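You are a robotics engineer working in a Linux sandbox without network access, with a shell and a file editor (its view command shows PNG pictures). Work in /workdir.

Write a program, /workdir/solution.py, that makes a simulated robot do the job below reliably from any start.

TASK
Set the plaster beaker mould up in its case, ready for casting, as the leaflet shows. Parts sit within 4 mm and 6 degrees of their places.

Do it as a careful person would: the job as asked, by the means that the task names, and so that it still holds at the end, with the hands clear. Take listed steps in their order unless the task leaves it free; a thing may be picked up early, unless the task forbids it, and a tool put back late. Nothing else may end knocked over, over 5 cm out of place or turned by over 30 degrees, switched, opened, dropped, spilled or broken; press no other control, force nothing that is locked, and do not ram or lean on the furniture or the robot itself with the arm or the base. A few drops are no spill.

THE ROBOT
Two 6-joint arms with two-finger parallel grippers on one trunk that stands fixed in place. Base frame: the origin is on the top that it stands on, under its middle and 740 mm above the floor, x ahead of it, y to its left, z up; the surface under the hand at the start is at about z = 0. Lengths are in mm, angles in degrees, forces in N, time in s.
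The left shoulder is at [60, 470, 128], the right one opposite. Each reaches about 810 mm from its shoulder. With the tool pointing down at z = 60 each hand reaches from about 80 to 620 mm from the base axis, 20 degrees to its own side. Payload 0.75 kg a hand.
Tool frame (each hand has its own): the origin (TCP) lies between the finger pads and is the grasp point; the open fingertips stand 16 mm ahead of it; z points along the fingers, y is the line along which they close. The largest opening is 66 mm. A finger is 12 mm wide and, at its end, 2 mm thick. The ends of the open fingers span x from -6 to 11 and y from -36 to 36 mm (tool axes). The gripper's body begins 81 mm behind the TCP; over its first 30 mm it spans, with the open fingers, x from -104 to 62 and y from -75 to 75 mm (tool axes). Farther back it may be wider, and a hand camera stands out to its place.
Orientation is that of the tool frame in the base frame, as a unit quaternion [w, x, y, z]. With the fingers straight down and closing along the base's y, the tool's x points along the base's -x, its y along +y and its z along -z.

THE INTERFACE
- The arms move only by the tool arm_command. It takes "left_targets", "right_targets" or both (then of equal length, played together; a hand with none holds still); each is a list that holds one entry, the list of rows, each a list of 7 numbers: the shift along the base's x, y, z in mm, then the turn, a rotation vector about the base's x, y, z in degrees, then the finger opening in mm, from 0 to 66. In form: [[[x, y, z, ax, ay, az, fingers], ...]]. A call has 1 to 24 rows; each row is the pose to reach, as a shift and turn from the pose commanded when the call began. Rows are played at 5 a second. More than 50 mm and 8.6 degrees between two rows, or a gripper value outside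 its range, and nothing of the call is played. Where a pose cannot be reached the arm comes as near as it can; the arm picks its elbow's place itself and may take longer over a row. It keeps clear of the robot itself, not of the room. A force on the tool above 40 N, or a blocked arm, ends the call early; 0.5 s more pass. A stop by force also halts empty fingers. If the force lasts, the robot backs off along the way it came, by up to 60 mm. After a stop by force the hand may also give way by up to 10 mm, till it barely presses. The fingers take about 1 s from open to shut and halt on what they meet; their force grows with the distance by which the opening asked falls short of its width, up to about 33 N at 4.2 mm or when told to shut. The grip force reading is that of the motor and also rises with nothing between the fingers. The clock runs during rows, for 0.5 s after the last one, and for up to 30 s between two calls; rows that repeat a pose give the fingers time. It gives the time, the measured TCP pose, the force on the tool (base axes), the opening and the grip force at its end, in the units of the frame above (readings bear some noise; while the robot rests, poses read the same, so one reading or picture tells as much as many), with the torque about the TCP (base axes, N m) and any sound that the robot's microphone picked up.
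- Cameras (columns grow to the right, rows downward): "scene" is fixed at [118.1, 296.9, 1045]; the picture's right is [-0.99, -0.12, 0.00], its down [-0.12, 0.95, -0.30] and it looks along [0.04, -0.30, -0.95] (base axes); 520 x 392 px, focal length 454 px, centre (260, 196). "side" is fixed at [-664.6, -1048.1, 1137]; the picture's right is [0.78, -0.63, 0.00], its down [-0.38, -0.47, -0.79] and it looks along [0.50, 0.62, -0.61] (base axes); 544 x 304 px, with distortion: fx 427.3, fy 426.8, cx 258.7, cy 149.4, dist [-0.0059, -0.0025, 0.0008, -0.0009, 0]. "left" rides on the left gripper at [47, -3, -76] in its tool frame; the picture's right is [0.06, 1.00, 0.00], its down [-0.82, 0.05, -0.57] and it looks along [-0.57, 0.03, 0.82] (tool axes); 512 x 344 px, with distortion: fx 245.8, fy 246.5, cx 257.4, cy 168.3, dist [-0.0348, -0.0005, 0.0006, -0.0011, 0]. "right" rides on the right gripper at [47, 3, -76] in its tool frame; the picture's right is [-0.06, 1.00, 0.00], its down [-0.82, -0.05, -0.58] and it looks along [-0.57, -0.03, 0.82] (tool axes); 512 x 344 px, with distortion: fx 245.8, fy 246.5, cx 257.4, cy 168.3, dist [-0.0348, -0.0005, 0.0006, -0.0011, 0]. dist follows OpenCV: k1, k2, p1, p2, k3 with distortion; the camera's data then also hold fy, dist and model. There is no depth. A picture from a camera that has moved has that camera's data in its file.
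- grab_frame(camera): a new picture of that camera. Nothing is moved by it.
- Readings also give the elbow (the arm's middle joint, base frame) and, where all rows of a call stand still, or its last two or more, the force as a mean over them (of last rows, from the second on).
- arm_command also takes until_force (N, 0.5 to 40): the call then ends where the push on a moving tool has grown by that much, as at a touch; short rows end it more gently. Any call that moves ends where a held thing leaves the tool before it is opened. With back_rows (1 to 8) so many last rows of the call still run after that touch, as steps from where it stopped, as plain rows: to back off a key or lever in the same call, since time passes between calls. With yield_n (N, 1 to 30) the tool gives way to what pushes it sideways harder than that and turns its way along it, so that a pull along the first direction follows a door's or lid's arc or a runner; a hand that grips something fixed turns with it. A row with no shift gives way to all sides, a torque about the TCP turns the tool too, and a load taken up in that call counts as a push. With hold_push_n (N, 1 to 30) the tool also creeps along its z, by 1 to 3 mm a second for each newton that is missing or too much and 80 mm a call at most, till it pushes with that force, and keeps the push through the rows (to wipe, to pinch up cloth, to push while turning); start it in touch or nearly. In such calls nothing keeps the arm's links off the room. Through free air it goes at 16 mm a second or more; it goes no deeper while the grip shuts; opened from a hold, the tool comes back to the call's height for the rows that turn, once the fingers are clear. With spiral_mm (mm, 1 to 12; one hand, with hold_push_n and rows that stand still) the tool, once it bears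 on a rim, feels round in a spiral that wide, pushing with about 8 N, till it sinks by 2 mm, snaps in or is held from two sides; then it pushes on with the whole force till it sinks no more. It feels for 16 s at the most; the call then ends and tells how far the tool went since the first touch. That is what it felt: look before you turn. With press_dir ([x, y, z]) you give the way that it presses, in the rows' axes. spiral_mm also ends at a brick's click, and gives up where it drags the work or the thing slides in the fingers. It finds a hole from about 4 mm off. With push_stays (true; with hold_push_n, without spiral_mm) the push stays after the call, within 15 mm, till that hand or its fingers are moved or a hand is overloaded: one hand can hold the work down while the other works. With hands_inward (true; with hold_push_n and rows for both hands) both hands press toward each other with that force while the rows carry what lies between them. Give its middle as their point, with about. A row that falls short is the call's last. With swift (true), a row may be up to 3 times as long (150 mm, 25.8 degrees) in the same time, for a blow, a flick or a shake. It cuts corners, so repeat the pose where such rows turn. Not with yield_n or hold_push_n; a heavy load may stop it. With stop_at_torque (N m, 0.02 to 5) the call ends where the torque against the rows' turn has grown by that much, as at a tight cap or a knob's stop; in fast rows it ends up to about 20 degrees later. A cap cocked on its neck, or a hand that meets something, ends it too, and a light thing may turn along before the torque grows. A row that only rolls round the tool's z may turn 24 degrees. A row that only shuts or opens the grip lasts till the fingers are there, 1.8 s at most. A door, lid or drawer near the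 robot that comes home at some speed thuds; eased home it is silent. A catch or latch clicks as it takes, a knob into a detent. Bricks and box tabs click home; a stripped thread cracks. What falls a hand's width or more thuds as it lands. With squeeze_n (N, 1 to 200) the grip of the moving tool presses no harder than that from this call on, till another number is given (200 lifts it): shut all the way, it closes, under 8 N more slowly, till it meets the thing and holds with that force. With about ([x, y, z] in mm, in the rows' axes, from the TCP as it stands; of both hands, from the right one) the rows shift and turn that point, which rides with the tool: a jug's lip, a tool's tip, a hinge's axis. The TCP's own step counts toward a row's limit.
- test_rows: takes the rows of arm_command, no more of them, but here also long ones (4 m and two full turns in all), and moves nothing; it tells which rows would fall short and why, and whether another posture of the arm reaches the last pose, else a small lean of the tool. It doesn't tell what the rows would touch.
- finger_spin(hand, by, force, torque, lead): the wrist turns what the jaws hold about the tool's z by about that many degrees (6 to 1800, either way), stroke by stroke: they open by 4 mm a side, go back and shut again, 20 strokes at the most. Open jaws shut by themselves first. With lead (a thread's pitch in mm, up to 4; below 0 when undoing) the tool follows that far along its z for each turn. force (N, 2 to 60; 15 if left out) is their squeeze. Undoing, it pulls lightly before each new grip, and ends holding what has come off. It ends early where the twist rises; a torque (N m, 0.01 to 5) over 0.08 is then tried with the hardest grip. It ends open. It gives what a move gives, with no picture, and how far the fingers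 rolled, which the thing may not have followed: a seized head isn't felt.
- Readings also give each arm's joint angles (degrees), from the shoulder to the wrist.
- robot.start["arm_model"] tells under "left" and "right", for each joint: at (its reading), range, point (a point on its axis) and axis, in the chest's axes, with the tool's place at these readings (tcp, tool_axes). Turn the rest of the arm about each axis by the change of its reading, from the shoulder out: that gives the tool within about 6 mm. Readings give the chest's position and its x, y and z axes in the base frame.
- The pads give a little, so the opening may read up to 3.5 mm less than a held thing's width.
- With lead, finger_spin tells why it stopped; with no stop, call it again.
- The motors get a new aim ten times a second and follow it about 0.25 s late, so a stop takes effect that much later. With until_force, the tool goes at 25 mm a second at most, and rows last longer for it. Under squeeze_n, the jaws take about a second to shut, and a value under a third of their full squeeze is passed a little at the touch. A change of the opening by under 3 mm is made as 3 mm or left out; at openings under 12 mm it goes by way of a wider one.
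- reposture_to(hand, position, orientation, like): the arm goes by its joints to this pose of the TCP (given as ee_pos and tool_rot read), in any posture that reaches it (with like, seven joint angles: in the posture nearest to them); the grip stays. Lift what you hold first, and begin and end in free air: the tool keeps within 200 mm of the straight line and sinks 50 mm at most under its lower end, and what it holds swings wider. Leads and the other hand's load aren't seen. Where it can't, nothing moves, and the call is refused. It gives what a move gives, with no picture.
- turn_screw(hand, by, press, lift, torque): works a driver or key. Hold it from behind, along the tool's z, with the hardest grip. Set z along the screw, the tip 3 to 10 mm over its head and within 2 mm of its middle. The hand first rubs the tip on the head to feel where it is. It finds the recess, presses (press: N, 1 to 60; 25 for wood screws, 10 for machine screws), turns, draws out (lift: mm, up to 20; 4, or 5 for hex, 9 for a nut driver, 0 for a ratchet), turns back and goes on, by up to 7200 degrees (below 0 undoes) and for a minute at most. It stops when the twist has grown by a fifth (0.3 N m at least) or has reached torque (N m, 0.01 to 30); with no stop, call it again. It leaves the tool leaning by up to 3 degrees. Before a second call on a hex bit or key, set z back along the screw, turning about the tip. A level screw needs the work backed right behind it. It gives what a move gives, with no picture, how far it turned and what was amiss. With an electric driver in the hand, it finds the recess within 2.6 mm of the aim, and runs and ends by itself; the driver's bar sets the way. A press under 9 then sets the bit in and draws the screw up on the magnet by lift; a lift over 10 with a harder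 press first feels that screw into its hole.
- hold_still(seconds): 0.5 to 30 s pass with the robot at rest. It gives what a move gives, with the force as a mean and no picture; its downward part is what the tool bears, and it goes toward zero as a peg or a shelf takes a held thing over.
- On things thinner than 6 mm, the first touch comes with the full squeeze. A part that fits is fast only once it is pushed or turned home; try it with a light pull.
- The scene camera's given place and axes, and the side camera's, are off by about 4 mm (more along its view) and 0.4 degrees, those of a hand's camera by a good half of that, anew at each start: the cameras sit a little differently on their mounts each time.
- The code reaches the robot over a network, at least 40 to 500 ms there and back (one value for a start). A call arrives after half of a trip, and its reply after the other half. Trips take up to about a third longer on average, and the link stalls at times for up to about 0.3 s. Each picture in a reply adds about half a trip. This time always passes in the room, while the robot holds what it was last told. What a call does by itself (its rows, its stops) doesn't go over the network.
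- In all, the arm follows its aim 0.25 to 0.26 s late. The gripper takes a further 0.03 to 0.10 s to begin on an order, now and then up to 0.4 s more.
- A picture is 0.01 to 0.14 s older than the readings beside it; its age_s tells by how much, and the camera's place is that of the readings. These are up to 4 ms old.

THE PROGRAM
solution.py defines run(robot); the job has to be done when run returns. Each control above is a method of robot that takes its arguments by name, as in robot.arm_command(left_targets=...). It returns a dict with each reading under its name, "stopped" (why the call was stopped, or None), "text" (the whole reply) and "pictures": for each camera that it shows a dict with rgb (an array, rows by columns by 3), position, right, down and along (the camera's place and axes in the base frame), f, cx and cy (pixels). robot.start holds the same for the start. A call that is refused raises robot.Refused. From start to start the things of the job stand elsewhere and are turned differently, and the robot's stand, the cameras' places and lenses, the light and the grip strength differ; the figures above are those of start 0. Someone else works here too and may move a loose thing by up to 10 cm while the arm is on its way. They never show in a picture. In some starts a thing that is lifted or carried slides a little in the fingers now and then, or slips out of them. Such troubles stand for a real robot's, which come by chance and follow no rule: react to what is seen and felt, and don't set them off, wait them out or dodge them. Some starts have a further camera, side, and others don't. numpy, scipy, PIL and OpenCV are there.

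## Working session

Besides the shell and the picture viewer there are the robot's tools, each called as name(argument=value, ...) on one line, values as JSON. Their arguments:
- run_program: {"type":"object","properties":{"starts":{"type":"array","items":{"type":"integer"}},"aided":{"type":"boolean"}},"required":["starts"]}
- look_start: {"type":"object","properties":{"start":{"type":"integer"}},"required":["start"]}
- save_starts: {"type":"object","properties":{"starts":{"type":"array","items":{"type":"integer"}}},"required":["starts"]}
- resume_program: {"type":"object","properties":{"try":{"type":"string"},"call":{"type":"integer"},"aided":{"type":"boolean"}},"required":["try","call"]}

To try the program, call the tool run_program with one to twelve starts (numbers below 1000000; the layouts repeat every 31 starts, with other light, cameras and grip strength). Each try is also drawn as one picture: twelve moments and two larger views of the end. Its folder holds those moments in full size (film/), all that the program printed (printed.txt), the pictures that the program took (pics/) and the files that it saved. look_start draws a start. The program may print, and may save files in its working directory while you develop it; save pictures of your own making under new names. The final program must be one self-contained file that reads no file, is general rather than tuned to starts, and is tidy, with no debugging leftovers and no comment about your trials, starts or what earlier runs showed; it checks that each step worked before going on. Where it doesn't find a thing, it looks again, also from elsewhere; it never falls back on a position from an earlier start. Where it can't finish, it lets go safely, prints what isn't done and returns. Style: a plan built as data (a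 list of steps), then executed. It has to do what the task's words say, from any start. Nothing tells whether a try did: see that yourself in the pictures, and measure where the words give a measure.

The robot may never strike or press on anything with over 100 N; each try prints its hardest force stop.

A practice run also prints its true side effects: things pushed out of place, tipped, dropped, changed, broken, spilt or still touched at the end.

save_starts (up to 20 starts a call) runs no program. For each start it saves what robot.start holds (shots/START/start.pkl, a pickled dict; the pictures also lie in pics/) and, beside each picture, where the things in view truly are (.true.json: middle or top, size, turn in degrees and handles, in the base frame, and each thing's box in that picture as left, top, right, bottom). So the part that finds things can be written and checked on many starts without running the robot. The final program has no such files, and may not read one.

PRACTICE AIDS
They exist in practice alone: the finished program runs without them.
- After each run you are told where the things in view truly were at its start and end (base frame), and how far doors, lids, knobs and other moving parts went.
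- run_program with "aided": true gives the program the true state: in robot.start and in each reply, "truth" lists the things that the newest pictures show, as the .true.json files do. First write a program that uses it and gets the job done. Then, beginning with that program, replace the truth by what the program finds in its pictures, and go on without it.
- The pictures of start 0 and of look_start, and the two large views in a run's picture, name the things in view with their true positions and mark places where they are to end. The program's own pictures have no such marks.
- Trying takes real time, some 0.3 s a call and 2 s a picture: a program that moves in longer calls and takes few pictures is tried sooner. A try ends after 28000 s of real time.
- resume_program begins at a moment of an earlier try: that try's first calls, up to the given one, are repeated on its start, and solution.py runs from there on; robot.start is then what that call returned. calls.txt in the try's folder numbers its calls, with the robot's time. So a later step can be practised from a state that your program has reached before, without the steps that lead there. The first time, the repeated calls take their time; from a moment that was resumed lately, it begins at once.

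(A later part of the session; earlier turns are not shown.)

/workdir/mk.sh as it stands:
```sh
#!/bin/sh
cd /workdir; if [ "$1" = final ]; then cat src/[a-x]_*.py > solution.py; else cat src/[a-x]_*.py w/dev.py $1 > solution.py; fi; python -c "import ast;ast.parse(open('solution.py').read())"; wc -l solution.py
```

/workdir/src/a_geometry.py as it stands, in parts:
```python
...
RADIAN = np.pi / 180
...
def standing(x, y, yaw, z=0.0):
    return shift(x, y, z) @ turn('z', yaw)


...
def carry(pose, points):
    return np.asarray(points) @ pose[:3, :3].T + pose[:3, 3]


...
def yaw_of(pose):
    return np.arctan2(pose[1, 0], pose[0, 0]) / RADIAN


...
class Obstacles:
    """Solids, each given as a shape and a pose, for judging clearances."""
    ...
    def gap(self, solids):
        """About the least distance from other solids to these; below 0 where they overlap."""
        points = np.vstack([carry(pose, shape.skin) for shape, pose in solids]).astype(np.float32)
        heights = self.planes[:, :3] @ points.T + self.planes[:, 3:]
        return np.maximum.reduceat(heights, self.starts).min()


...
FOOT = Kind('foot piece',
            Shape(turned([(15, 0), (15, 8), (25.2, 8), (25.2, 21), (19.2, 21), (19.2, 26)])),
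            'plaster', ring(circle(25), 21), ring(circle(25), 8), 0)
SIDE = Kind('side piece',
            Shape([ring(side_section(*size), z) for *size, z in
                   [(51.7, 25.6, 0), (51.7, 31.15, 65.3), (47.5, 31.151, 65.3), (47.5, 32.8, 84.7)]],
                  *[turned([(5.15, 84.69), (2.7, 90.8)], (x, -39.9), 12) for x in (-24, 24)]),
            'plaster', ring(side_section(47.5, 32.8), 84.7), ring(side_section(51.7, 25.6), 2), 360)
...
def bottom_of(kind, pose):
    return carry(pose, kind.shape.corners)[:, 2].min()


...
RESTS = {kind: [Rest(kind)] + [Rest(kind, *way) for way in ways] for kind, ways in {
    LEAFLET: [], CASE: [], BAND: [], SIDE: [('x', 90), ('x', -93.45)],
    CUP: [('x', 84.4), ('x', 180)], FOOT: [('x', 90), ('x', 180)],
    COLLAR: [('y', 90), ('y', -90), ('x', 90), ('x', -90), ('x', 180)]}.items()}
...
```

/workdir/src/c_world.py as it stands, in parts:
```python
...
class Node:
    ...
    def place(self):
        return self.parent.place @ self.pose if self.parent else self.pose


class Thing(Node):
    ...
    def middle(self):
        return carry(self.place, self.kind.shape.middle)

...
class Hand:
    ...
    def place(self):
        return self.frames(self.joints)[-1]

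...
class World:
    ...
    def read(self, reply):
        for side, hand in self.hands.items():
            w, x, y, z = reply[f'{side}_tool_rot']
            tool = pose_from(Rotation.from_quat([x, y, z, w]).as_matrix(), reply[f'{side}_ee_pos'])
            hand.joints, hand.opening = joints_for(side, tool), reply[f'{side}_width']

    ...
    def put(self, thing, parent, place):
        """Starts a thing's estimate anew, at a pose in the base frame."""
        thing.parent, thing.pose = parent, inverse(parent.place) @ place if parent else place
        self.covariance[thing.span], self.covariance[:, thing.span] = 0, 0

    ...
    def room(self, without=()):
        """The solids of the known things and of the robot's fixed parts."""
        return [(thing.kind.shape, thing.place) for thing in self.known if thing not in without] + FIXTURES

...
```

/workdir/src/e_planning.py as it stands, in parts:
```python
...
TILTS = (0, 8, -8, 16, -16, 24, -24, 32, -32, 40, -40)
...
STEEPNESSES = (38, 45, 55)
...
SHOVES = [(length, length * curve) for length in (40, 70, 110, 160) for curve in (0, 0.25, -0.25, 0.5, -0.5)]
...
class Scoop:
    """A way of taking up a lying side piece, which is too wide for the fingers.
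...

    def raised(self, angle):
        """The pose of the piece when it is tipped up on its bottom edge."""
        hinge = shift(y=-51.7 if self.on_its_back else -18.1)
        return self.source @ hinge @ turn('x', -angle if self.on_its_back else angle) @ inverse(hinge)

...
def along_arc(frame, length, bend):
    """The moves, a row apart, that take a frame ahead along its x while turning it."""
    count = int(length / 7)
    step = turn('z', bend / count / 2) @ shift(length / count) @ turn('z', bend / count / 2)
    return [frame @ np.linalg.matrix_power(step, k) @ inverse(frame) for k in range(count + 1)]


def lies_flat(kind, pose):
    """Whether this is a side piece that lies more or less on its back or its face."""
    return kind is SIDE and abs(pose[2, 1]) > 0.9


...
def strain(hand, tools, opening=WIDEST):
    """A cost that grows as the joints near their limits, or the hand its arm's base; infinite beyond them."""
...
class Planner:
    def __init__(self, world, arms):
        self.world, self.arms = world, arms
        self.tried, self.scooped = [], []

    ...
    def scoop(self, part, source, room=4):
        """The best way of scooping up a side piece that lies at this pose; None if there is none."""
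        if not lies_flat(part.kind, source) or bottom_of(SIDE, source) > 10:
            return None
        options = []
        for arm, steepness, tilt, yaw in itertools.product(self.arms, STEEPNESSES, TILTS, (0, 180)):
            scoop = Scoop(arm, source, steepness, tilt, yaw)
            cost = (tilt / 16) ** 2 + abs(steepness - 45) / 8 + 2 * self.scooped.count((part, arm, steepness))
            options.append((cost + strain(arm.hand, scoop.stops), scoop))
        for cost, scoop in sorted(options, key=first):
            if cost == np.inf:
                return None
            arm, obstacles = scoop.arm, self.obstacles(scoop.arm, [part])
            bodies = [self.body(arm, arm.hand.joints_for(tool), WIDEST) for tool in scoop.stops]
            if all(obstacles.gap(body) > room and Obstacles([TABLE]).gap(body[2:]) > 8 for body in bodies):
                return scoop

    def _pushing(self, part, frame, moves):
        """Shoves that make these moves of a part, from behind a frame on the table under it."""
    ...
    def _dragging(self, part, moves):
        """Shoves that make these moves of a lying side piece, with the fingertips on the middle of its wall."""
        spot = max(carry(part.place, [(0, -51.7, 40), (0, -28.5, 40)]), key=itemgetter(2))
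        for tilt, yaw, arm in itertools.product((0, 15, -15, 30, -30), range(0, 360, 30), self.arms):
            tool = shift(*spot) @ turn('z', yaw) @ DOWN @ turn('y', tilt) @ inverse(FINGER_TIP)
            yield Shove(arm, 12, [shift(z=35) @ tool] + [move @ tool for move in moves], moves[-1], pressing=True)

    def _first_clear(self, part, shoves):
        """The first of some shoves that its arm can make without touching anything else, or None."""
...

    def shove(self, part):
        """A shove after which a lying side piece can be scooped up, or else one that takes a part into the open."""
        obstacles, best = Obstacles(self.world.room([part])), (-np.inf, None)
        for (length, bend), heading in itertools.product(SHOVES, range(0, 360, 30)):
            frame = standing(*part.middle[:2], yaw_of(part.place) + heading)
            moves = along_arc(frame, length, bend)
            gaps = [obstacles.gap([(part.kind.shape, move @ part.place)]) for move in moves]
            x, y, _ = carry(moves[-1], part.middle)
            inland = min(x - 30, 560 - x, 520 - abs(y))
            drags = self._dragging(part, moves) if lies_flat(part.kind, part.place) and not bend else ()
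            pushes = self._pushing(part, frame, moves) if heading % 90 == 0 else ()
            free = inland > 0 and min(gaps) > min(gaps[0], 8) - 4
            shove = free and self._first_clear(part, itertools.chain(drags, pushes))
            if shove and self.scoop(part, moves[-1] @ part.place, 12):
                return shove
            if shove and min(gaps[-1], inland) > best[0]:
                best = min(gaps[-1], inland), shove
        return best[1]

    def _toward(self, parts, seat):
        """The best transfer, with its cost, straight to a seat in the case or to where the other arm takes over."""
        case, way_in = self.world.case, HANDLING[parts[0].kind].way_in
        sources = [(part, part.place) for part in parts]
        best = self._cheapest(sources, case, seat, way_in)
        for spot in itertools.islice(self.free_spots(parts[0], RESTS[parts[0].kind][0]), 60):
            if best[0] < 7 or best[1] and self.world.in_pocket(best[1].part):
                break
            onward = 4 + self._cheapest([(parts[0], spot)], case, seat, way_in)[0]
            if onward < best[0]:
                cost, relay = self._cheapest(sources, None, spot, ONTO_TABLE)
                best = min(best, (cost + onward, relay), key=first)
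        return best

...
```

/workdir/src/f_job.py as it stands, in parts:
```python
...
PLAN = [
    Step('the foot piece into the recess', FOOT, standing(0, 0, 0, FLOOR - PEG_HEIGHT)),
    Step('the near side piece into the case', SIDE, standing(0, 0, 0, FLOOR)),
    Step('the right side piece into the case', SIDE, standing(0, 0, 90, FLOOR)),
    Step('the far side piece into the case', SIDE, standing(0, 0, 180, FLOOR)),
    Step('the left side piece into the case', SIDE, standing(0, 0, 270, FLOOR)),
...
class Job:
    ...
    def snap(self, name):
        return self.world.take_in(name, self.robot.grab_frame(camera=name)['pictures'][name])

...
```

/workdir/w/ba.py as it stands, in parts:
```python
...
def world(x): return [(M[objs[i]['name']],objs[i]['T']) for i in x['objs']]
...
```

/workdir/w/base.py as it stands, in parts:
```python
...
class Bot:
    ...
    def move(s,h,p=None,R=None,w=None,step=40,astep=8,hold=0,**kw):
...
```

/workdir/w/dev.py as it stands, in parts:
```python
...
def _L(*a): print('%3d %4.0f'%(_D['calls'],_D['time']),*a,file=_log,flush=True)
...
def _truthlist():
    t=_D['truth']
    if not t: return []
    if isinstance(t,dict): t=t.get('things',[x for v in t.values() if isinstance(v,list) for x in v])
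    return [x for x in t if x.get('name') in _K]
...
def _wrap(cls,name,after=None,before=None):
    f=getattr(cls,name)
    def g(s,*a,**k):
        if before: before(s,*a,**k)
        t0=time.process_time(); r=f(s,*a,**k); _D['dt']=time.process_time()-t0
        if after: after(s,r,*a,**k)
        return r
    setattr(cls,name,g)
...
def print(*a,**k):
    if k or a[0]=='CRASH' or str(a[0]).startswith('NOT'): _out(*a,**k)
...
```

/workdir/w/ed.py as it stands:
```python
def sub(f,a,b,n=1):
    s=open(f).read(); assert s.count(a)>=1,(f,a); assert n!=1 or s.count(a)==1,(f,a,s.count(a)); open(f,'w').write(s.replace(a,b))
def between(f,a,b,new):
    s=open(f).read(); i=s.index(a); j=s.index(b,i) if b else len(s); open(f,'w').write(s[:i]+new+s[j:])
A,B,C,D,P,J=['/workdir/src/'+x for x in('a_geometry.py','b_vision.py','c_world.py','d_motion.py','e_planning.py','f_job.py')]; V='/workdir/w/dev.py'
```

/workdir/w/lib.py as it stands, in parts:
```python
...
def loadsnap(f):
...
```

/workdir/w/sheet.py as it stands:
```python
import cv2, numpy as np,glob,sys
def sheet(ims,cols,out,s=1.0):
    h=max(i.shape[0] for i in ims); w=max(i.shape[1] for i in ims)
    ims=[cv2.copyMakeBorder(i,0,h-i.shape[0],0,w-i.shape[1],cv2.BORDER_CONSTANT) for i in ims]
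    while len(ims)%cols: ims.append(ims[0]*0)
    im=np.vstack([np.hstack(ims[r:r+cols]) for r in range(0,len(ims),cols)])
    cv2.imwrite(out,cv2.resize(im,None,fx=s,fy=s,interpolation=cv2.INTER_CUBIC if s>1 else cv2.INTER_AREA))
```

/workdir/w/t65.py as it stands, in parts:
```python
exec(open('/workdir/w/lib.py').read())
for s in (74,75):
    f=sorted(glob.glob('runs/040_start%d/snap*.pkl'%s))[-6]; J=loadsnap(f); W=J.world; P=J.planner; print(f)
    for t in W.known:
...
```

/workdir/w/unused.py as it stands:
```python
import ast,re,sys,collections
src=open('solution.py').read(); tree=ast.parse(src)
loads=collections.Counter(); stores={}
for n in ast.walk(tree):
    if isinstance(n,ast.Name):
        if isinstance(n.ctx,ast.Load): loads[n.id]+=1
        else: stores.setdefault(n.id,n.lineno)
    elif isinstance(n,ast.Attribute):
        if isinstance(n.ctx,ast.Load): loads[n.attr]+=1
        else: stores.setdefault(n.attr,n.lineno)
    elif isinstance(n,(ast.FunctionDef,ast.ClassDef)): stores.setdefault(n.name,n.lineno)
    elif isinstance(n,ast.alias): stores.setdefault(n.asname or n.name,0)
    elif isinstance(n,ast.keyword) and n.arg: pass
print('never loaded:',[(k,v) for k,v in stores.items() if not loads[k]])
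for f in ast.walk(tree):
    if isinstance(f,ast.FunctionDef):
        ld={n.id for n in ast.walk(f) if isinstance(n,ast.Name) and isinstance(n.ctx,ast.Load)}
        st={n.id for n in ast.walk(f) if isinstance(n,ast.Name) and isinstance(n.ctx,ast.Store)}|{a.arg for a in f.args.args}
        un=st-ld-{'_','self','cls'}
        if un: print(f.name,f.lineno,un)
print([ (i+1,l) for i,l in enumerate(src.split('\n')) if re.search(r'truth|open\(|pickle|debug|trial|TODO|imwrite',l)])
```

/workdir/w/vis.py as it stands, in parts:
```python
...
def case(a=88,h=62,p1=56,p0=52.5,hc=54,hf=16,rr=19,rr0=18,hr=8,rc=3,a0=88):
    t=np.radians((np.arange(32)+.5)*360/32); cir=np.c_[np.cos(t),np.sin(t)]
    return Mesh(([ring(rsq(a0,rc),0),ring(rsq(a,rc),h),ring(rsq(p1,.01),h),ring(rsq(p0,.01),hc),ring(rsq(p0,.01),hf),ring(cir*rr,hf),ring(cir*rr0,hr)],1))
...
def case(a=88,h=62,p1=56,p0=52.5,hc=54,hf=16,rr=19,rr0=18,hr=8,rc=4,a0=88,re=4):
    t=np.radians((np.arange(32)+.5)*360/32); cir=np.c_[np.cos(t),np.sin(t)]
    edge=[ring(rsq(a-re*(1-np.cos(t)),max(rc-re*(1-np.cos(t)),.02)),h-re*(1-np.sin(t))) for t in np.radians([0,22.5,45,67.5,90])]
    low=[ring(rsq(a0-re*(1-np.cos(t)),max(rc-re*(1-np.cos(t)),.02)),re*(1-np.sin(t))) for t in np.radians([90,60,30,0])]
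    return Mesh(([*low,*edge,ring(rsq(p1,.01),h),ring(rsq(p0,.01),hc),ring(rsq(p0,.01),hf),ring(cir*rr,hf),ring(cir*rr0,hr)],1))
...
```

```bash
cd /workdir && cat src/c_world.py
```

```text
# ---------------------------------------------------------------- kinematics

SHOULDERS = {'left': np.array([60.0, 470, 128]), 'right': np.array([60.0, -470, 128])}
JOINT_AXES = 'zyyzyz'
LINKS = [shift(), shift(), shift(60, 0, 300), shift(0, 0, 300), shift(), shift()]
HAND_LENGTH = 199.8
JOINTS_LOW = np.array([-165, -95, 23, -100, 14, -166])
JOINTS_HIGH = np.array([165, 64, 168, 100, 119, 166])


def joint_frames(side, joints):
    """The frame behind each joint, and last the tool's."""
    frames = [shift(*SHOULDERS[side])]
    for link, axis, angle in zip(LINKS, JOINT_AXES, joints):
        frames.append(frames[-1] @ link @ turn(axis, angle))
    return frames[1:] + [frames[-1] @ shift(z=HAND_LENGTH)]


def tool_at(side, joints):
    return joint_frames(side, joints)[-1]


def joint_twists(frames):
    return np.array([adjoint(frame)[:, 3 + 'xyz'.index(axis)] for frame, axis in zip(frames, JOINT_AXES)]).T


def joints_for(side, tool):
    """Joint angles with the elbow up; beyond its reach the arm is stretched toward the pose."""
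    wrist = tool[:3, 3] - HAND_LENGTH * tool[:3, 2] - SHOULDERS[side]
    upper, lower, offset = np.hypot(60, 300), 300, np.arctan2(60, 300)
    bend = np.arccos(np.clip((wrist @ wrist - upper ** 2 - lower ** 2) / (2 * upper * lower), -1, 1))
    rise = np.arctan2(np.hypot(*wrist[:2]), wrist[2]) - np.arctan2(lower * np.sin(bend), upper + lower * np.cos(bend))
    arm = np.array([np.arctan2(wrist[1], wrist[0]), rise - offset, bend + offset]) / RADIAN
    hand = (turn('z', arm[0]) @ turn('y', arm[1] + arm[2])).T @ tool
    return np.r_[arm, np.arctan2(hand[1, 2], hand[0, 2]) / RADIAN, lean_of(hand),
                 np.arctan2(hand[2, 1], -hand[2, 0]) / RADIAN]


def from_shoulders(point):
    """The level distances of a point from the nearer and the farther shoulder."""
    return sorted(np.hypot(*(shoulder[:2] - point[:2])) for shoulder in SHOULDERS.values())


def gripper_solids(tool, opening):
    return ([(shape, tool @ shift(y=side * opening / 2)) for side, shape in FINGERS.items()]
            + [(shape, tool) for shape in GRIPPER])


def within_limits(joints, margin=0.0):
    return bool(((joints > JOINTS_LOW + margin) & (joints < JOINTS_HIGH - margin)).all())


# ---------------------------------------------------------------- what is known of the room

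# How freely a thing moves, along and round each axis.
ON_TABLE = np.array([1, 1, 0.03, 0.03, 0.03, 1])
IN_FINGERS = np.array([0.8, 0.15, 1.2, 0.35, 1.5, 0.6])


class Node:
    """A frame that the filter estimates, relative to its parent or to the base."""

    def __init__(self, span, parent=None, pose=None):
        self.span, self.parent, self.pose = span, parent, pose

    def locate(self, change):
        """Its pose in the base frame after a change of the state, and its twist per further change."""
        pose, gain = self.parent.locate(change) if self.parent else (np.eye(4), np.zeros((6, len(change))))
        pose = pose @ self.pose @ from_twist(change[self.span])
        gain[:, self.span] += adjoint(pose)
        return pose, gain

    def commit(self, change):
        if self.pose is not None:
            self.pose = self.pose @ from_twist(change[self.span])

    @property
    def place(self):
        return self.parent.place @ self.pose if self.parent else self.pose


class Thing(Node):
    """A part, the case or the leaflet; its pose is None while it is not found."""

    def __init__(self, span, kind):
        super().__init__(span)
        self.kind, self.last_seen = kind, None
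        self.doubtful = False    # it has been lost, and not seen from several sides since

    @property
    def middle(self):
        return carry(self.place, self.kind.shape.middle)

    @property
    def upright(self):
        return lean_of(self.place) < 7

    @property
    def turned_over(self):
        return self.place @ shift(z=self.kind.shape.high[2]) @ turn('y', 180)


class Hand:
    """An arm's true tool frame. It differs from the read one by errors of the arm's foot and
    joints, which stay, and by a small remainder that changes with the posture."""

    ERRORS = [6, 3, 2.5, 0.3, 0.35, 0.05] + [1, 0.5, 0.5, 2.8, 2, 1.8] + [0.35] * 3 + [0.08] * 3

    def __init__(self, span, side):
        self.span, self.side = span, side
        self.errors = np.zeros(18)
        self.joints, self.opening, self.joints_seen = None, None, None

    def frames(self, joints, errors=None):
        errors = self.errors if errors is None else errors
        foot = shift(*SHOULDERS[self.side]) @ from_twist(errors[:6]) @ shift(*-SHOULDERS[self.side])
        frames = [foot @ frame for frame in joint_frames(self.side, joints + errors[6:12])]
        frames[-1] = frames[-1] @ from_twist(errors[12:])
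        return frames

    def locate(self, change):
        frames = self.frames(self.joints, self.errors + change[self.span])
        gain = np.zeros((6, len(change)))
        gain[:, self.span] = np.hstack([adjoint(shift(*SHOULDERS[self.side])), joint_twists(frames),
                                        adjoint(frames[-1])])
        return frames[-1], gain

    def commit(self, change):
        self.errors = self.errors + change[self.span]

    @property
    def place(self):
        return self.frames(self.joints)[-1]

    def joints_for(self, tool):
        """The joint readings at which the tool is truly at this pose."""
        foot = shift(*SHOULDERS[self.side]) @ from_twist(self.errors[:6]) @ shift(*-SHOULDERS[self.side])
        return joints_for(self.side, inverse(foot) @ tool @ inverse(from_twist(self.errors[12:]))) - self.errors[6:12]

    def solids(self, joints=None, opening=None):
        """The fingers, then the gripper, then the arm's links."""
        frames = self.frames(self.joints if joints is None else joints)
        return (gripper_solids(frames[-1], self.opening if opening is None else opening)
                + [(FOREARM, frames[2])] + [(shape, frames[1]) for shape in UPPER_ARM])


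FIXTURES = MAST + [(shape, shift(*shoulder)) for shape in ARM_BASE for shoulder in SHOULDERS.values()]


class World:
    """Kalman filter over both arms, the cameras and the things."""

    def __init__(self, start):
        self.covariance = np.zeros((0, 0))
        self.hands = {side: Hand(self._extend(Hand.ERRORS), side) for side in SHOULDERS}
        self.read(start)
        self.cameras = {'scene': Node(self._extend([3, 3, 6, 0.3, 0.3, 0.3]), None,
                                      camera_pose(start['pictures']['scene']))}
        self.mounts = {}
        for side, hand in self.hands.items():
            self.mounts[side] = inverse(hand.place) @ camera_pose(start['pictures'][side])
            self.cameras[side] = Node(self._extend([1.7, 1.7, 3.2, 0.2, 0.2, 0.2]), hand, self.mounts[side])
        kinds = [LEAFLET, CASE, BAND, CUP, FOOT] + [SIDE] * 4 + [COLLAR] * 2
        self.things = [Thing(self._extend([1] * 6), kind) for kind in kinds]
        self.leaflet, self.case = self.things[:2]

    def _extend(self, sigmas):
        size = len(self.covariance)
        self.covariance = np.diag(np.r_[np.diag(self.covariance), np.square(sigmas)])
        return slice(size, size + len(sigmas))

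    def read(self, reply):
        for side, hand in self.hands.items():
            w, x, y, z = reply[f'{side}_tool_rot']
            tool = pose_from(Rotation.from_quat([x, y, z, w]).as_matrix(), reply[f'{side}_ee_pos'])
            hand.joints, hand.opening = joints_for(side, tool), reply[f'{side}_width']

    @property
    def known(self):
        return [thing for thing in self.things if thing.pose is not None]

    @property
    def missing(self):
        return [thing for thing in self.things if thing.pose is None]

    @property
    def lost(self):
        return [thing for thing in self.missing if thing.last_seen]

    @property
    def case_walls(self):
        return [(CASE_WALL, self.case.place @ like) for like in CASE.like_turns]

    def in_pocket(self, part):
        return abs(carry(inverse(self.case.place), part.middle)[:2]).max() < POCKET

    def put(self, thing, parent, place):
        """Starts a thing's estimate anew, at a pose in the base frame."""
        thing.parent, thing.pose = parent, inverse(parent.place) @ place if parent else place
        self.covariance[thing.span], self.covariance[:, thing.span] = 0, 0

    def loosen(self, thing, sigmas, frame=None):
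        """Allows that a thing has moved by about so much, along and round a frame's axes: by default, level ones."""
        gain = adjoint(inverse(thing.place) @ (shift(*thing.middle) if frame is None else frame)) * sigmas
        self.covariance = self.covariance.copy()
        self.covariance[thing.span, thing.span] += gain @ gain.T

    def doubt(self, hand):
        """Allows that an arm's errors are not as they were learnt."""
        self.covariance[hand.span, hand.span] += 0.25 * np.diag(np.square(Hand.ERRORS))

    def forget(self, thing):
        thing.last_seen, thing.parent, thing.pose = tuple(thing.middle[:2]), None, None
        thing.doubtful = True

    def room(self, without=()):
        """The solids of the known things and of the robot's fixed parts."""
        return [(thing.kind.shape, thing.place) for thing in self.known if thing not in without] + FIXTURES

    def solids(self, camera, without=()):
        """All that may hide something, as this camera has it before it."""
        solids = self.room(without)
        for hand in self.hands.values():
            solids += hand.solids()[:2 if camera.parent is hand else None]
        return [(shape, inverse(camera.place) @ pose) for shape, pose in solids]

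    def unexplained(self, view, point):
        """How much of the table round a point is covered in a view from above, and not by a known thing."""
        eye = inverse(self.cameras['scene'].place)
        cells = carry(eye, ring(np.mgrid[-120:121:20, -120:121:20].reshape(2, -1).T + point, 0))
        explained = Blockers([(shape, eye @ pose) for shape, pose in self.room()]).hide(cells)
        return (~explained & (read_at(view.paint['plaster'], view.project(cells)) > -0.5)).mean()

    def suspect_spot(self, overviews, part):
        """Where the last of some views from above has gained most of a lost part's colour, and by no known part."""
        camera, view = self.cameras['scene'], overviews[-1]
        glows = [overview.glow[part.kind.paint] for overview in overviews]
        taken = cv2.dilate(np.uint8(silhouette(view, self.solids(camera, [self.case]))), None, iterations=2)
        gained = blur(ramp(glows[-1] - np.min(glows, 0), 0.12, 0.4) * (1 - taken), 8)
        cells = search_grid(RESTS[part.kind][0])[0]
        pixels = view.project(carry(inverse(camera.place), ring(cells, 30)))
        nearby = np.exp(-np.linalg.norm(cells - part.last_seen, axis=1) / 400)
        return cells[((read_at(gained, pixels[:, None])[:, 0] + 0.05) * nearby).argmax()]

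    def sighting(self, view, name):
        return Sighting(view, self.cameras[name].place, self.solids(self.cameras[name]))

    def take_in(self, name, picture):
        """Notes where a picture was taken from, and gives its view."""
        if name in self.hands:
            self.hands[name].joints = joints_for(name, camera_pose(picture) @ inverse(self.mounts[name]))
        for hand in self.hands.values():
            moved = np.inf if hand.joints_seen is None else np.linalg.norm(hand.joints - hand.joints_seen)
            kept, hand.joints_seen = 0.97 * np.exp(-moved / 40), hand.joints
            rest = slice(hand.span.stop - 6, hand.span.stop)
            hand.errors[12:] *= kept
            self.covariance[rest] *= kept
            self.covariance[:, rest] *= kept
            self.covariance[rest, rest] += (1 - kept ** 2) * np.diag(np.square(Hand.ERRORS[12:]))
        return View(picture)

    def before(self, camera, node, change):
        """A node's pose before a camera, and its twist there per change of the state."""
        (eye, eye_gain), (pose, gain) = camera.locate(change), node.locate(change)
        return inverse(eye) @ pose, adjoint(inverse(pose)) @ (gain - eye_gain)

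    def _sight(self, view, camera, things, change):
        eye = camera.locate(change)[0]
        solids = [(shape, inverse(eye) @ camera.place @ pose) for shape, pose in self.solids(camera, self.known)]
        poses = {thing: inverse(eye) @ thing.locate(change)[0] for thing in self.known}
        if camera.parent:
            solids[len(FIXTURES):] = self.solids(camera, self.known)[len(FIXTURES):]
        blockers = Blockers(solids + [(thing.kind.shape, pose) for thing, pose in poses.items()])
        sighted = {thing: Edges.of_shape(view, thing.kind, poses[thing], blockers) for thing in things}
        return {thing: edges for thing, edges in sighted.items() if len(edges.points) >= 12}

    def _solve(self, camera, sighted, change, reaches):
        """Iterated Kalman update; gives the change of the state and the covariance after it."""
        misfit = np.diag(np.square([0.15, 0.15, 0.15, 0.1, 0.1, 0.1]))
        for reach in reaches:
            information, pull = np.zeros_like(self.covariance), np.zeros(len(change))
            for node, edges in sighted.items():
                pose, gain = self.before(camera, node, change)
                matrix, vector = edges.equations(pose, reach)
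                damp = np.linalg.inv(np.eye(6) + matrix @ misfit)
                information += gain.T @ damp @ matrix @ gain
                pull += gain.T @ damp @ vector
            after = np.linalg.solve(np.eye(len(change)) + self.covariance @ information, self.covariance)
            change = after @ (information @ change + pull)
        return change, (after + after.T) / 2

    def _seek(self, view, camera, sighted, change):
        """Widens the search for some nodes that move as one, if they are too uncertain for tracking."""
        lead = max(sighted, key=lambda node: len(sighted[node].points))
        frame, gain = self.before(camera, lead, change)
        spread = gain @ self.covariance @ gain.T
        middle = sighted[lead].points.mean(0)
        size = np.linalg.norm(sighted[lead].points - middle, axis=1).max()
        local = adjoint(shift(*-middle)) @ spread @ adjoint(shift(*-middle)).T
        doubt = np.sqrt(np.trace(local[:3, :3]) + np.trace(local[3:, 3:]) * (size * RADIAN) ** 2)
        if doubt * view.focal[0] / carry(frame, middle)[2] < 4:
            return change
        pairs = [(edges, self.before(camera, node, change)[0]) for node, edges in sighted.items()]
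        twist = seek(view, pairs, spread, frame)
        return change + self.covariance @ gain.T @ np.linalg.solve(spread + 1e-6 * np.eye(6), twist)

    def _commit(self, change, covariance):
        self.covariance = covariance
        for node in [*self.hands.values(), *self.cameras.values(), *self.things]:
            node.commit(change)

    def fit_fingers(self, view, side):
        """Learns from the fingers in a hand's picture how its camera sits."""
        camera, hand = self.cameras[side], self.hands[side]
        sighted = {hand: Edges.of_fingers(view, hand.opening)}
        change = self._seek(view, camera, sighted, np.zeros(len(self.covariance)))
        change, covariance = self._solve(camera, sighted, change, (4, 3, 2, 2))
        match = sighted[hand].match(self.before(camera, hand, change)[0])
        if match.sharp > 0.7:
            self._commit(change, covariance)
        return match.sharp > 0.7

    def track(self, view, name, doubted=None):
        """Fits the known things to a picture, and tells how well each of them matches.

        The doubted thing, or else the whole scene, is sought more widely first. Things
        that do not match are left out of the update.
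        """
        camera, none = self.cameras[name], np.zeros(len(self.covariance))
        things = [thing for thing in self.known if thing is not self.leaflet]
        matches = dict.fromkeys(self.things, Match())
        sighted, start = self._sight(view, camera, things, none), none
        room = {thing: edges for thing, edges in sighted.items()
                if not (doubted and doubted in (thing, thing.parent)) and not isinstance(thing.parent, Hand)}
        if room:
            start = self._seek(view, camera, room, start)
        if doubted in sighted:
            if room:
                start = self._solve(camera, self._sight(view, camera, room, start), start, (6, 4, 3))[0]
            start = self._seek(view, camera, {doubted: sighted[doubted]}, start)
        if start.any():
            sighted = self._sight(view, camera, things, start)
        while sighted:
            change = self._solve(camera, sighted, start, (6, 5, 4, 3))[0]
            sighted = self._sight(view, camera, sighted, change)
            change, covariance = self._solve(camera, sighted, change, (3, 2, 2))
            matches.update({thing: edges.match(self.before(camera, thing, change)[0])
                            for thing, edges in sighted.items()})
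            if not any(matches[thing].bad for thing in sighted):
                if any(matches[thing].good for thing in sighted):
                    self._commit(change, covariance)
                break
            sighted = {thing: edges for thing, edges in sighted.items() if not matches[thing].bad}
        return matches

    def _match(self, views, thing):
        """How well a thing matches, on average, in those of some views that show it."""
        none, matches = np.zeros(len(self.covariance)), []
        for name, view in views.items():
            for edges in self._sight(view, self.cameras[name], [thing], none).values():
                matches.append(astuple(edges.match(self.before(self.cameras[name], thing, none)[0])))
        return Match(*np.average(matches, 0, [match[0] for match in matches])) if matches else Match()

    def refit(self, views, thing, spreads, frame=None):
        """Tracks a thing that may have moved, in views given by their cameras' names.

        While it matches poorly, ever wider moves are tried, led by one view or the other. The best fit stays.
        """
        nodes = [self, *self.hands.values(), *self.cameras.values(), *self.things]

        def state():
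            return [dict(vars(node)) for node in nodes]

        def restore(saved):
            for node, values in zip(nodes, saved):
                vars(node).update(values)

        untouched, fits = state(), []
        for (width, sigmas), names in itertools.product(enumerate(spreads), itertools.permutations(views)):
            restore(untouched)
            self.loosen(thing, sigmas, frame)
            for name in names:
                self.track(views[name], name, thing)
            match = self._match(views, thing)
            if isinstance(thing.parent, Hand) and Obstacles([(thing.kind.shape, thing.pose)]).gap([PINCH]) > 0:
                restore(untouched)
                match = Match()
            fits.append((match.sharp + 0.3 * match.filled - 0.06 * width, match, state()))
            if match.sharp > 0.68:
                break
        _, match, best = max(fits, key=first)
        restore(best)
        return match

    def mixed_up(self, view, name, collar):
        """Whether a view shows that a collar half is the other way up than it was thought to be."""
        camera = self.cameras[name]
        facing = unit(camera.place[:3, 3] - collar.middle) @ collar.place[:3, 2]
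        pose = inverse(camera.place) @ (collar.turned_over if facing > 0 else collar.place)
        match = Edges.of_shape(view, SOCKETS, pose, Blockers(self.solids(camera, [collar]))).match(pose)
        return abs(facing) > 0.4 and match.seen and (match.sharp > 0.42) == (facing > 0)

    def find_missing(self, view, name, barred=()):
        """Searches a picture for the missing things, anywhere on the table. One that was lost may have fallen over."""
        camera = self.cameras[name]
        for kinds in ([LEAFLET], [CASE], [BAND, CUP, SIDE, COLLAR, FOOT]):
            wanted = [thing.kind for thing in self.missing if thing.kind in kinds]
            lost = [thing.kind for thing in self.missing if thing.kind in kinds and thing.last_seen]
            if not wanted:
                continue
            rests = [RESTS[kind][0] for kind in kinds if kind in wanted + [SIDE, COLLAR]]
            sighting, offers = self.sighting(view, name), []
            taken = silhouette(view, sighting.solids)
            for rest in rests + [rest for kind in kinds if kind in lost for rest in RESTS[kind][1:]]:
                for spot in scan(view, camera.place, rest, *search_grid(rest), taken, 6 + 2 * wanted.count(rest.kind)):
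                    merit, pose = sighting.fit(rest.kind, spot @ rest.pose)
                    allowed = all(np.hypot(*spot[:2, 3] - other) > 15 for other in barred)
                    allowed &= rest.kind not in lost or sighting.shown(rest.kind, pose) > 0.4
                    if allowed and merit > (0.6 if rest.kind is LEAFLET else 1.22):
                        offers.append((merit - 0.25 * (rest.tipped == 180 and rest.kind in TWO_FACED), rest, pose))
            claimed = [(thing.kind, thing.place) for thing in self.known if not isinstance(thing.parent, Hand)]
            for _, rest, pose in sorted(offers, key=first, reverse=True):
                if not any(overlap(rest.kind, pose, *other) for other in claimed):
                    claimed.append((rest.kind, pose))
                    thing = next((thing for thing in self.missing if thing.kind is rest.kind), None)
                    if thing:
                        self.put(thing, None, squared(rest.kind, pose))
                        self.loosen(thing, ON_TABLE * (4, 4, 1, 1, 1, 3))

    def _guesses(self, sighting, kind, point):
        """The poses near a point that fit a close view best, each with whether its lean was left free."""
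        grounds, case = [(shift(*point), 60)], self.case.place
        if abs(carry(inverse(case), (*point, 0))).max() < 130:
            grounds += [(case @ shift(z=RIM), 90), (case @ shift(z=FLOOR), 42)]
        walls, fits = Obstacles(self.case_walls), []
        scanned = [(score - 0.03 * (rest in LEANS[kind]), rest, pose) for rest in RESTS[kind] + LEANS[kind]
                   for ground in grounds for score, pose in sighting.scan_by_edges(rest, *ground)
                   if walls.gap([(kind.shape, pose)]) > -10]
        for _, rest, start in sorted(scanned, key=first)[-20:]:
            for leaning in {True, rest in LEANS[kind]}:
                merit, pose = sighting.fit(kind, start, leaning)
                fits.append((merit * (sighting.shown(kind, pose) > 0.3) - 0.08 * leaning, pose, leaning))
        return [fit[1:] for fit in sorted(fits, key=first)[-5:]]

    def find_closely(self, sightings, part, point):
        """Searches views from several sides of a point for a lost part, which may lean or lie on the case."""
        kind, offers, props = part.kind, [], Obstacles(self.room())
        for pose, leaning in (guess for sighting in sightings for guess in self._guesses(sighting, kind, point)):
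            unlikely = lean_of(pose) / 6000 + leaning * (0.08 if props.gap([(kind.shape, pose)]) < 8 else 0.3)
            offers.append((joint_merit(sightings, kind, pose) - unlikely, pose, leaning))
        self.offers = sorted(offers, key=first)[::-1]
        merit, pose, leaning = max(offers, key=first, default=(0, None, False))
        if merit > 1.6:
            self.put(part, None, pose)
            self.loosen(part, (3, 3, 1.5, 3, 3, 3) if leaning else ON_TABLE * (4, 4, 1, 1, 1, 3))
            part.doubtful = False


def search_grid(rest):
    """The cells and the turns at which a resting thing is looked for."""
    if rest.kind is LEAFLET:
        return np.mgrid[380:850:9, -500:500:9].reshape(2, -1).T, np.arange(-130, -49, 4)
    step = 5 if rest.kind is CASE else 3
    cells = np.mgrid[-100:660:step, -640:640:step].reshape(2, -1).T
    return cells, np.arange(0, rest.period or 1, 10 if rest.period == 360 else 5)


def overlap(kind, pose, other_kind, other_pose):
    """Whether two standing things would share their ground."""
    if LEAFLET in (kind, other_kind):
        return False
    one, other = [(kind.shape, pose)], [(other_kind.shape, other_pose)]
    return min(Obstacles(one).gap(other), Obstacles(other).gap(one)) < -3


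def squared(kind, pose):
    """Of the case's like poses, the one in which its y points away from the robot."""
    if kind is not CASE:
        return pose
    return pose @ turn('z', -90 * np.round((yaw_of(pose) + 90) / 90))
```

```bash
cd /workdir && python - <<'E'
exec(open('w/ed.py').read())
sub(P,'''        """The best way of scooping up a side piece that lies at this pose; None if there is none."""
        if not lies_flat(part.kind, source) or bottom_of(SIDE, source) > 10:
            return None
        options = []
        for arm, steepness, tilt, yaw in itertools.product(self.arms, STEEPNESSES, TILTS, (0, 180)):
            scoop = Scoop(arm, source, steepness, tilt, yaw)
            cost = (tilt / 16) ** 2 + abs(steepness - 45) / 8 + 2 * self.scooped.count((part, arm, steepness))
            options.append((cost + strain(arm.hand, scoop.stops), scoop))
''','''        """The best way of scooping up a side piece that lies at this pose; None if there is none."""
        if not lies_flat(part.kind, source) or bottom_of(SIDE, source) > 10:
            return None
        options = []
        for arm, steepness, tilt, yaw in itertools.product(self.arms, STEEPNESSES, TILTS, (0, 180)):
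            scoop = Scoop(arm, source, steepness, tilt, yaw)
            if scoop.fits_under:
                cost = (tilt / 16) ** 2 + abs(steepness - 45) / 8 + 2 * self.scooped.count((part, arm, steepness))
                options.append((cost + strain(arm.hand, scoop.stops), scoop))
''')
sub(P,'''    def raised(self, angle):
        """The pose of the piece when''','''    @property
    def fits_under(self):
        """Whether the fingertip's edge is level enough for the gap under the piece."""
        return abs(self.tilt) * np.sin(self.steepness * RADIAN) < (15 if self.on_its_back else 25)

    def raised(self, angle):
        """The pose of the piece when''')
E
cat > w/t66.py <<'E'
exec(open('/workdir/w/lib.py').read())
rng=np.random.default_rng(int(sys.argv[1])); out=[]
runs=sorted(glob.glob('/workdir/runs/040_start*'))
for n in range(int(sys.argv[2])):
    r=runs[rng.integers(len(runs))]; sn=sorted(glob.glob(r+'/snap*.pkl'))[1:4]
    J=loadsnap(sn[rng.integers(len(sn))]); W=J.world
    if W.missing: continue
    ps=[t for t in W.known if t.kind is SIDE and not t.parent]; p=ps[rng.integers(len(ps))]
    O=Obstacles(W.room([p])); m=p.middle
    for _ in range(200):
        pose=standing(*(m[:2]+rng.normal(0,50,2)),rng.uniform(0,360))@RESTS[SIDE][1+rng.integers(2)].pose
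        if O.gap([(SIDE.shape,pose)])>0: break
    W.put(p,None,pose); k='fail'; t0=time.process_time(); first_=p.middle; how=''
    for i in range(5):
        if J.planner.scoop(p,p.place): k=i; break
        s=J.planner.shove(p)
        if not s: k='none%d'%i; break
        how+='d' if s.pressing else 'p'
        W.put(p,None,s.move@p.place)
    print(r[-2:],first_,'%.0f'%yaw_of(pose),k,how,p.middle,'%.0fs'%(time.process_time()-t0),flush=True) if k!=0 else None; out.append(k)
import collections; print(collections.Counter(out))
E
(timeout 560 python w/t66.py 1 60 > w/o1.txt &  timeout 560 python w/t66.py 2 60 > w/o2.txt; wait); cat w/o1.txt w/o2.txt
```

```text
77 [276.3 165.1  16.8] 58 1 d [297.6 198.9  16.8] 0s
77 [317.3 219.   14.1] -170 1 d [310.1 258.4  14.1] 3s
77 [408.4 108.1  14.1] 69 1 d [445.8  93.8  14.1] 1s
76 [464.8 -62.7  14.1] -59 fail ddddd [445.3 -97.6  14.1] 10s
73 [306.2 485.7  16.8] 59 2 dp [230.4 453.9  16.8] 12s
73 [351.7 259.6  14.1] 2 1 d [241.8 255.6  14.1] 3s
76 [451.9 -49.6  14.1] -121 1 d [ 416.3 -109.9   14.1] 2s
74 [546.4 -33.9  14.1] 113 fail ddddd [504.   67.6  14.1] 19s
73 [350.6 437.   14.1] 106 1 d [361.8 398.6  14.1] 1s
77 [363.8 136.6  14.1] -172 fail ddddd [403.5 142.   14.1] 12s
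74 [330.4 147.3  14.1] -133 1 d [366.6 303.1  14.1] 4s
73 [114.3 276.4  14.1] -113 1 d [ 90.4 308.5  14.1] 2s
77 [518.8  56.7  14.1] 168 2 dd [500.4  66.2  14.1] 6s
77 [294.6 152.2  16.8] -13 1 d [310.1 220.5  16.8] 3s
75 [146.6 -79.5  16.8] -137 1 d [166.7 -12.5  16.8] 3s
72 [109.4  23.4  16.8] -70 1 d [180.2 107.6  16.8] 4s
Counter({0: 21, 1: 11, 'fail': 3, 2: 2})
73 [277.6 252.9  16.8] 67 1 d [272.4 292.5  16.8] 1s
76 [442.5  29.7  16.8] -50 fail ddddd [ 437.2 -163.7   16.8] 7s
77 [246.9 132.1  14.1] -111 1 d [277.9 157.4  14.1] 1s
75 [419.2 132.9  14.1] -107 1 d [410.4 171.9  14.1] 1s
74 [452.5  92.1  14.1] -9 3 ddd [267.1 102.7  14.1] 7s
76 [439.6 -11.2  14.1] 53 1 d [463.5  20.9  14.1] 0s
77 [507.3 193.   14.1] -148 1 p [489.3 228.7  14.1] 1s
75 [ 484.8 -109.4   14.1] 55 1 d [488.2 -69.5  14.1] 1s
77 [397.5 103.1  16.8] -17 fail ddpdd [399.6 127.   16.8] 28s
73 [ 27.9 250.3  14.1] 5 1 d [ 31.4 210.4  14.1] 0s
72 [484.1 166.3  16.8] 102 1 d [475.7 205.4  16.8] 0s
74 [457.9 102.4  16.8] -10 3 ddp [285.2 122.3  16.8] 9s
75 [ 476.  -138.8   14.1] 64 1 d [467.4 -29.1  14.1] 3s
73 [224.  389.3  14.1] -94 1 d [232.2 499.   14.1] 7s
73 [195.4 373.2  16.8] -55 1 d [218.3 340.4  16.8] 0s
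72 [496.5 278.1  16.8] 80 1 d [425.5 194.1  16.8] 2s
75 [ 467.4 -126.5   14.1] -30 1 d [ 468.  -236.5   14.1] 1s
76 [357.3 290.6  16.8] -122 1 p [410.4 245.4  16.8] 2s
76 [458.2  22.7  16.8] 47 1 d [430.7  -6.4  16.8] 0s
73 [232.4 456.2  14.1] 59 1 d [253.  490.5  14.1] 0s
74 [480.7  99.6  16.8] 18 4 ddpp [259.5 121.5  16.8] 10s
77 [500.8  72.5  14.1] 152 2 dd [508.8 107.8  14.1] 7s
72 [193.3  -9.7  14.1] -121 1 d [115.6 130.2  14.1] 5s
74 [415.   66.5  14.1] 170 1 d [257.6  95.6  14.1] 4s
Counter({0: 26, 1: 18, 'fail': 2, 3: 2, 4: 1, 2: 1})
```

```bash
cd /workdir && python - <<'E'
exec(open('w/ed.py').read())
sub('w/t66.py',"    W.put(p,None,pose); k=","    for q in ps:\n        if q is not p: W.put(q,W.case,W.case.place@PLAN[1+ps.index(q)].seat)\n    for q in W.known:\n        if q.kind is FOOT: W.put(q,W.case,W.case.place@PLAN[0].seat)\n    W.put(p,None,pose); k=")
sub('w/t66.py',"if k!=0 else","if k not in(0,1) else")
E
(timeout 570 python w/t66.py 3 130 > w/o1.txt &  timeout 570 python w/t66.py 4 130 > w/o2.txt; wait); cat w/o1.txt w/o2.txt
```

```text
76 [452.2  63.5  16.8] 107 fail dpddp [ 423.7 -109.7   16.8] 11s
75 [ 483.7 -164.9   16.8] -74 2 pd [476.3 -25.8  16.8] 6s
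76 [423.8  -3.6  14.1] -96 fail ddddd [440.2 -40.   14.1] 14s
Counter({0: 68, 1: 18, 'fail': 2, 2: 1})
75 [ 471.5 -112.8   14.1] -116 4 dpdp [437.9 -13.1  14.1] 13s
76 [433.3  31.3  16.8] 84 3 ddp [ 414.1 -138.    16.8] 8s
76 [443.4 -42.8  16.8] -130 fail ddddd [ 431.  -111.7   16.8] 8s
75 [479.7 -60.1  14.1] -102 2 dd [417.3 129.9  14.1] 3s
Counter({0: 60, 1: 27, 4: 1, 3: 1, 'fail': 1, 2: 1})
```

```bash
cd /workdir && cat > w/t67.py <<'E'
exec(open('/workdir/w/lib.py').read())
r='/workdir/runs/040_start76'
for (x,y,yaw,k) in [(452.2,63.5,107,1),(423.8,-3.6,-96,2),(443.4,-42.8,-130,1)]:
    J=loadsnap(sorted(glob.glob(r+'/snap*.pkl'))[1]); W=J.world
    ps=[t for t in W.known if t.kind is SIDE and not t.parent]; p=ps[0]
    for q in ps[1:]: W.put(q,W.case,W.case.place@PLAN[1+ps.index(q)].seat)
    for q in W.known:
        if q.kind is FOOT: W.put(q,W.case,W.case.place@PLAN[0].seat)
    print([(t.kind.name[:4],t.middle[:2].round().tolist()) for t in W.known if not t.parent])
    W.put(p,None,standing(x,y,yaw)@RESTS[SIDE][k].pose)
    for i in range(8):
        if J.planner.scoop(p,p.place): print('OK'); break
        s=J.planner.shove(p); W.put(p,None,s.move@p.place); print(s.arm.side,s.pressing,p.middle,'%.0f'%yaw_of(p.place),Obstacles(W.room([p])).gap([(SIDE.shape,p.place)]))
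E
python w/t67.py
```

```text
[('leaf', [611.0, -67.0]), ('case', [274.0, -18.0]), ('band', [327.0, -237.0]), ('fill', [467.0, 148.0]), ('side', [451.0, -14.0]), ('coll', [19.0, -287.0]), ('coll', [209.0, -170.0])]
left True [443.2  24.5  16.8] 107 20.448273
left False [448.1 -15.   16.8] 87 29.79245
right True [444.4 -84.9  16.8] 87 31.37503
right True [446.5 -44.9  16.8] 87 30.470703
right False [ 422.3 -109.5   16.8] 52 7.889221
OK
[('leaf', [611.0, -67.0]), ('case', [274.0, -18.0]), ('band', [327.0, -237.0]), ('fill', [467.0, 148.0]), ('side', [451.0, -14.0]), ('coll', [19.0, -287.0]), ('coll', [209.0, -170.0])]
left True [440.3 -40.2  14.1] -96 32.061035
right True [444.5  -0.4  14.1] -96 31.005829
left True [440.3 -40.2  14.1] -96 32.061035
right True [444.5  -0.4  14.1] -96 31.005829
left True [440.3 -40.2  14.1] -96 32.061035
right True [444.5  -0.4  14.1] -96 31.005829
left True [440.3 -40.2  14.1] -96 32.061035
right True [444.5  -0.4  14.1] -96 31.005829
[('leaf', [611.0, -67.0]), ('case', [274.0, -18.0]), ('band', [327.0, -237.0]), ('fill', [467.0, 148.0]), ('side', [451.0, -14.0]), ('coll', [19.0, -287.0]), ('coll', [209.0, -170.0])]
right True [ 431.2 -111.7   16.8] -130 17.120636
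right True [438.2 -72.3  16.8] -130 12.233276
right True [ 431.2 -111.7   16.8] -130 17.120636
right True [438.2 -72.3  16.8] -130 12.233276
right True [ 431.2 -111.7   16.8] -130 17.120636
right True [438.2 -72.3  16.8] -130 12.233276
right True [ 431.2 -111.7   16.8] -130 17.120636
right True [438.2 -72.3  16.8] -130 12.233276
```

```bash
cd /workdir && python - <<'E'
exec(open('w/ed.py').read())
between(P,"    def shove(self, part):","    def _toward(",'''    def shove(self, part):
        """A shove after which a lying side piece can be scooped up, or else one that takes a part to new, open ground."""
        obstacles, best = Obstacles(self.world.room([part])), (-np.inf, None)
        self.cramped.append(part.middle)
        for (length, bend), heading in itertools.product(SHOVES, range(0, 360, 30)):
            frame = standing(*part.middle[:2], yaw_of(part.place) + heading)
            moves = along_arc(frame, length, bend)
            gaps = [obstacles.gap([(part.kind.shape, move @ part.place)]) for move in moves]
            end = carry(moves[-1], part.middle)
            inland = min(end[0] - 30, 560 - end[0], 520 - abs(end[1]))
            drags = self._dragging(part, moves) if lies_flat(part.kind, part.place) and not bend else ()
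            pushes = self._pushing(part, frame, moves) if heading % 90 == 0 else ()
            free = inland > 0 and min(gaps) > min(gaps[0], 8) - 4
            if shove := free and self._first_clear(part, itertools.chain(drags, pushes)):
                if self.scoop(part, moves[-1] @ part.place, 12):
                    return shove
                novelty = np.linalg.norm(self.cramped - end, axis=1).min()
                best = max(best, (min(gaps[-1], inland) + 0.4 * novelty, shove), key=first)
        return best[1]

''')
sub(P,"self.tried, self.scooped = [], []","self.tried, self.scooped, self.cramped = [], [], []")
E
python w/t67.py; (timeout 500 python w/t66.py 5 110 > w/o1.txt &  timeout 500 python w/t66.py 4 110 > w/o2.txt; wait); cat w/o1.txt w/o2.txt
```

```text
[('leaf', [611.0, -67.0]), ('case', [274.0, -18.0]), ('band', [327.0, -237.0]), ('fill', [467.0, 148.0]), ('side', [451.0, -14.0]), ('coll', [19.0, -287.0]), ('coll', [209.0, -170.0])]
left True [427.5 -43.7  16.8] 107 7.7708435
right True [ 459.6 -148.9   16.8] 107 8.196686
right False [ 451.4 -305.4   16.8] 67 10.330658
OK
[('leaf', [611.0, -67.0]), ('case', [274.0, -18.0]), ('band', [327.0, -237.0]), ('fill', [467.0, 148.0]), ('side', [451.0, -14.0]), ('coll', [19.0, -287.0]), ('coll', [209.0, -170.0])]
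right True [ 468.8 -104.1   14.1] -96 9.022278
right True [ 452.1 -263.2   14.1] -96 14.983856
right True [ 447.9 -303.    14.1] -96 22.104675
OK
[('leaf', [611.0, -67.0]), ('case', [274.0, -18.0]), ('band', [327.0, -237.0]), ('fill', [467.0, 148.0]), ('side', [451.0, -14.0]), ('coll', [19.0, -287.0]), ('coll', [209.0, -170.0])]
right True [ 431.2 -111.7   16.8] -130 17.120636
right True [438.2 -72.3  16.8] -130 12.233276
right True [ 426.  -141.3   16.8] -130 8.023071
right True [ 433.  -101.9   16.8] -130 15.898804
right True [439.9 -62.5  16.8] -130 11.011414
right True [ 427.8 -131.4   16.8] -130 13.545761
right True [434.7 -92.   16.8] -130 14.676941
right False [ 411.8 -124.8   16.8] -120 8.772581
76 [414.8 -80.   16.8] 101 fail ddppd [439.3  35.6  16.8] 13s
Counter({0: 59, 1: 17, 'fail': 1})
75 [ 471.5 -112.8   14.1] -116 3 ddp [ 438.3 -260.    14.1] 8s
76 [433.3  31.3  16.8] 84 3 ddd [ 448.5 -337.8   16.8] 7s
76 [443.4 -42.8  16.8] -130 fail ddddd [439.8 -62.4  16.8] 8s
75 [479.7 -60.1  14.1] -102 2 dd [417.3 129.9  14.1] 4s
Counter({0: 49, 1: 23, 3: 2, 'fail': 1, 2: 1})
```

```bash
cd /workdir && python - <<'E'
exec(open('w/ed.py').read())
sub(C,"        self.offers = sorted(offers, key=first)[::-1]\n","")
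sub(P,'''"""A shove after which a lying side piece can be scooped up, or else one that takes a part to new, open ground."""''','''"""A shove after which a lying side piece can be scooped up, or else one to new and open ground."""''')
E
cat >> w/e22.py <<'E'
def _pushed(J,r,p,s):
    _L('NOTE pushed', [(t['centre'],t['tilt'],t['yaw']) for t in (J.snap('scene'),_truthlist())[1] if t['name']==p.kind.name and t['tilt']>3])
_wrap(_Job,'push',_pushed)
E
./mk.sh final; python w/unused.py; awk 'length>120{print FILENAME": "FNR}' src/*.py; ./mk.sh w/e22.py
```

```text
2264 solution.py
never loaded: [('_', 1331)]
[]
src/f_job.py: 220
2415 solution.py
```

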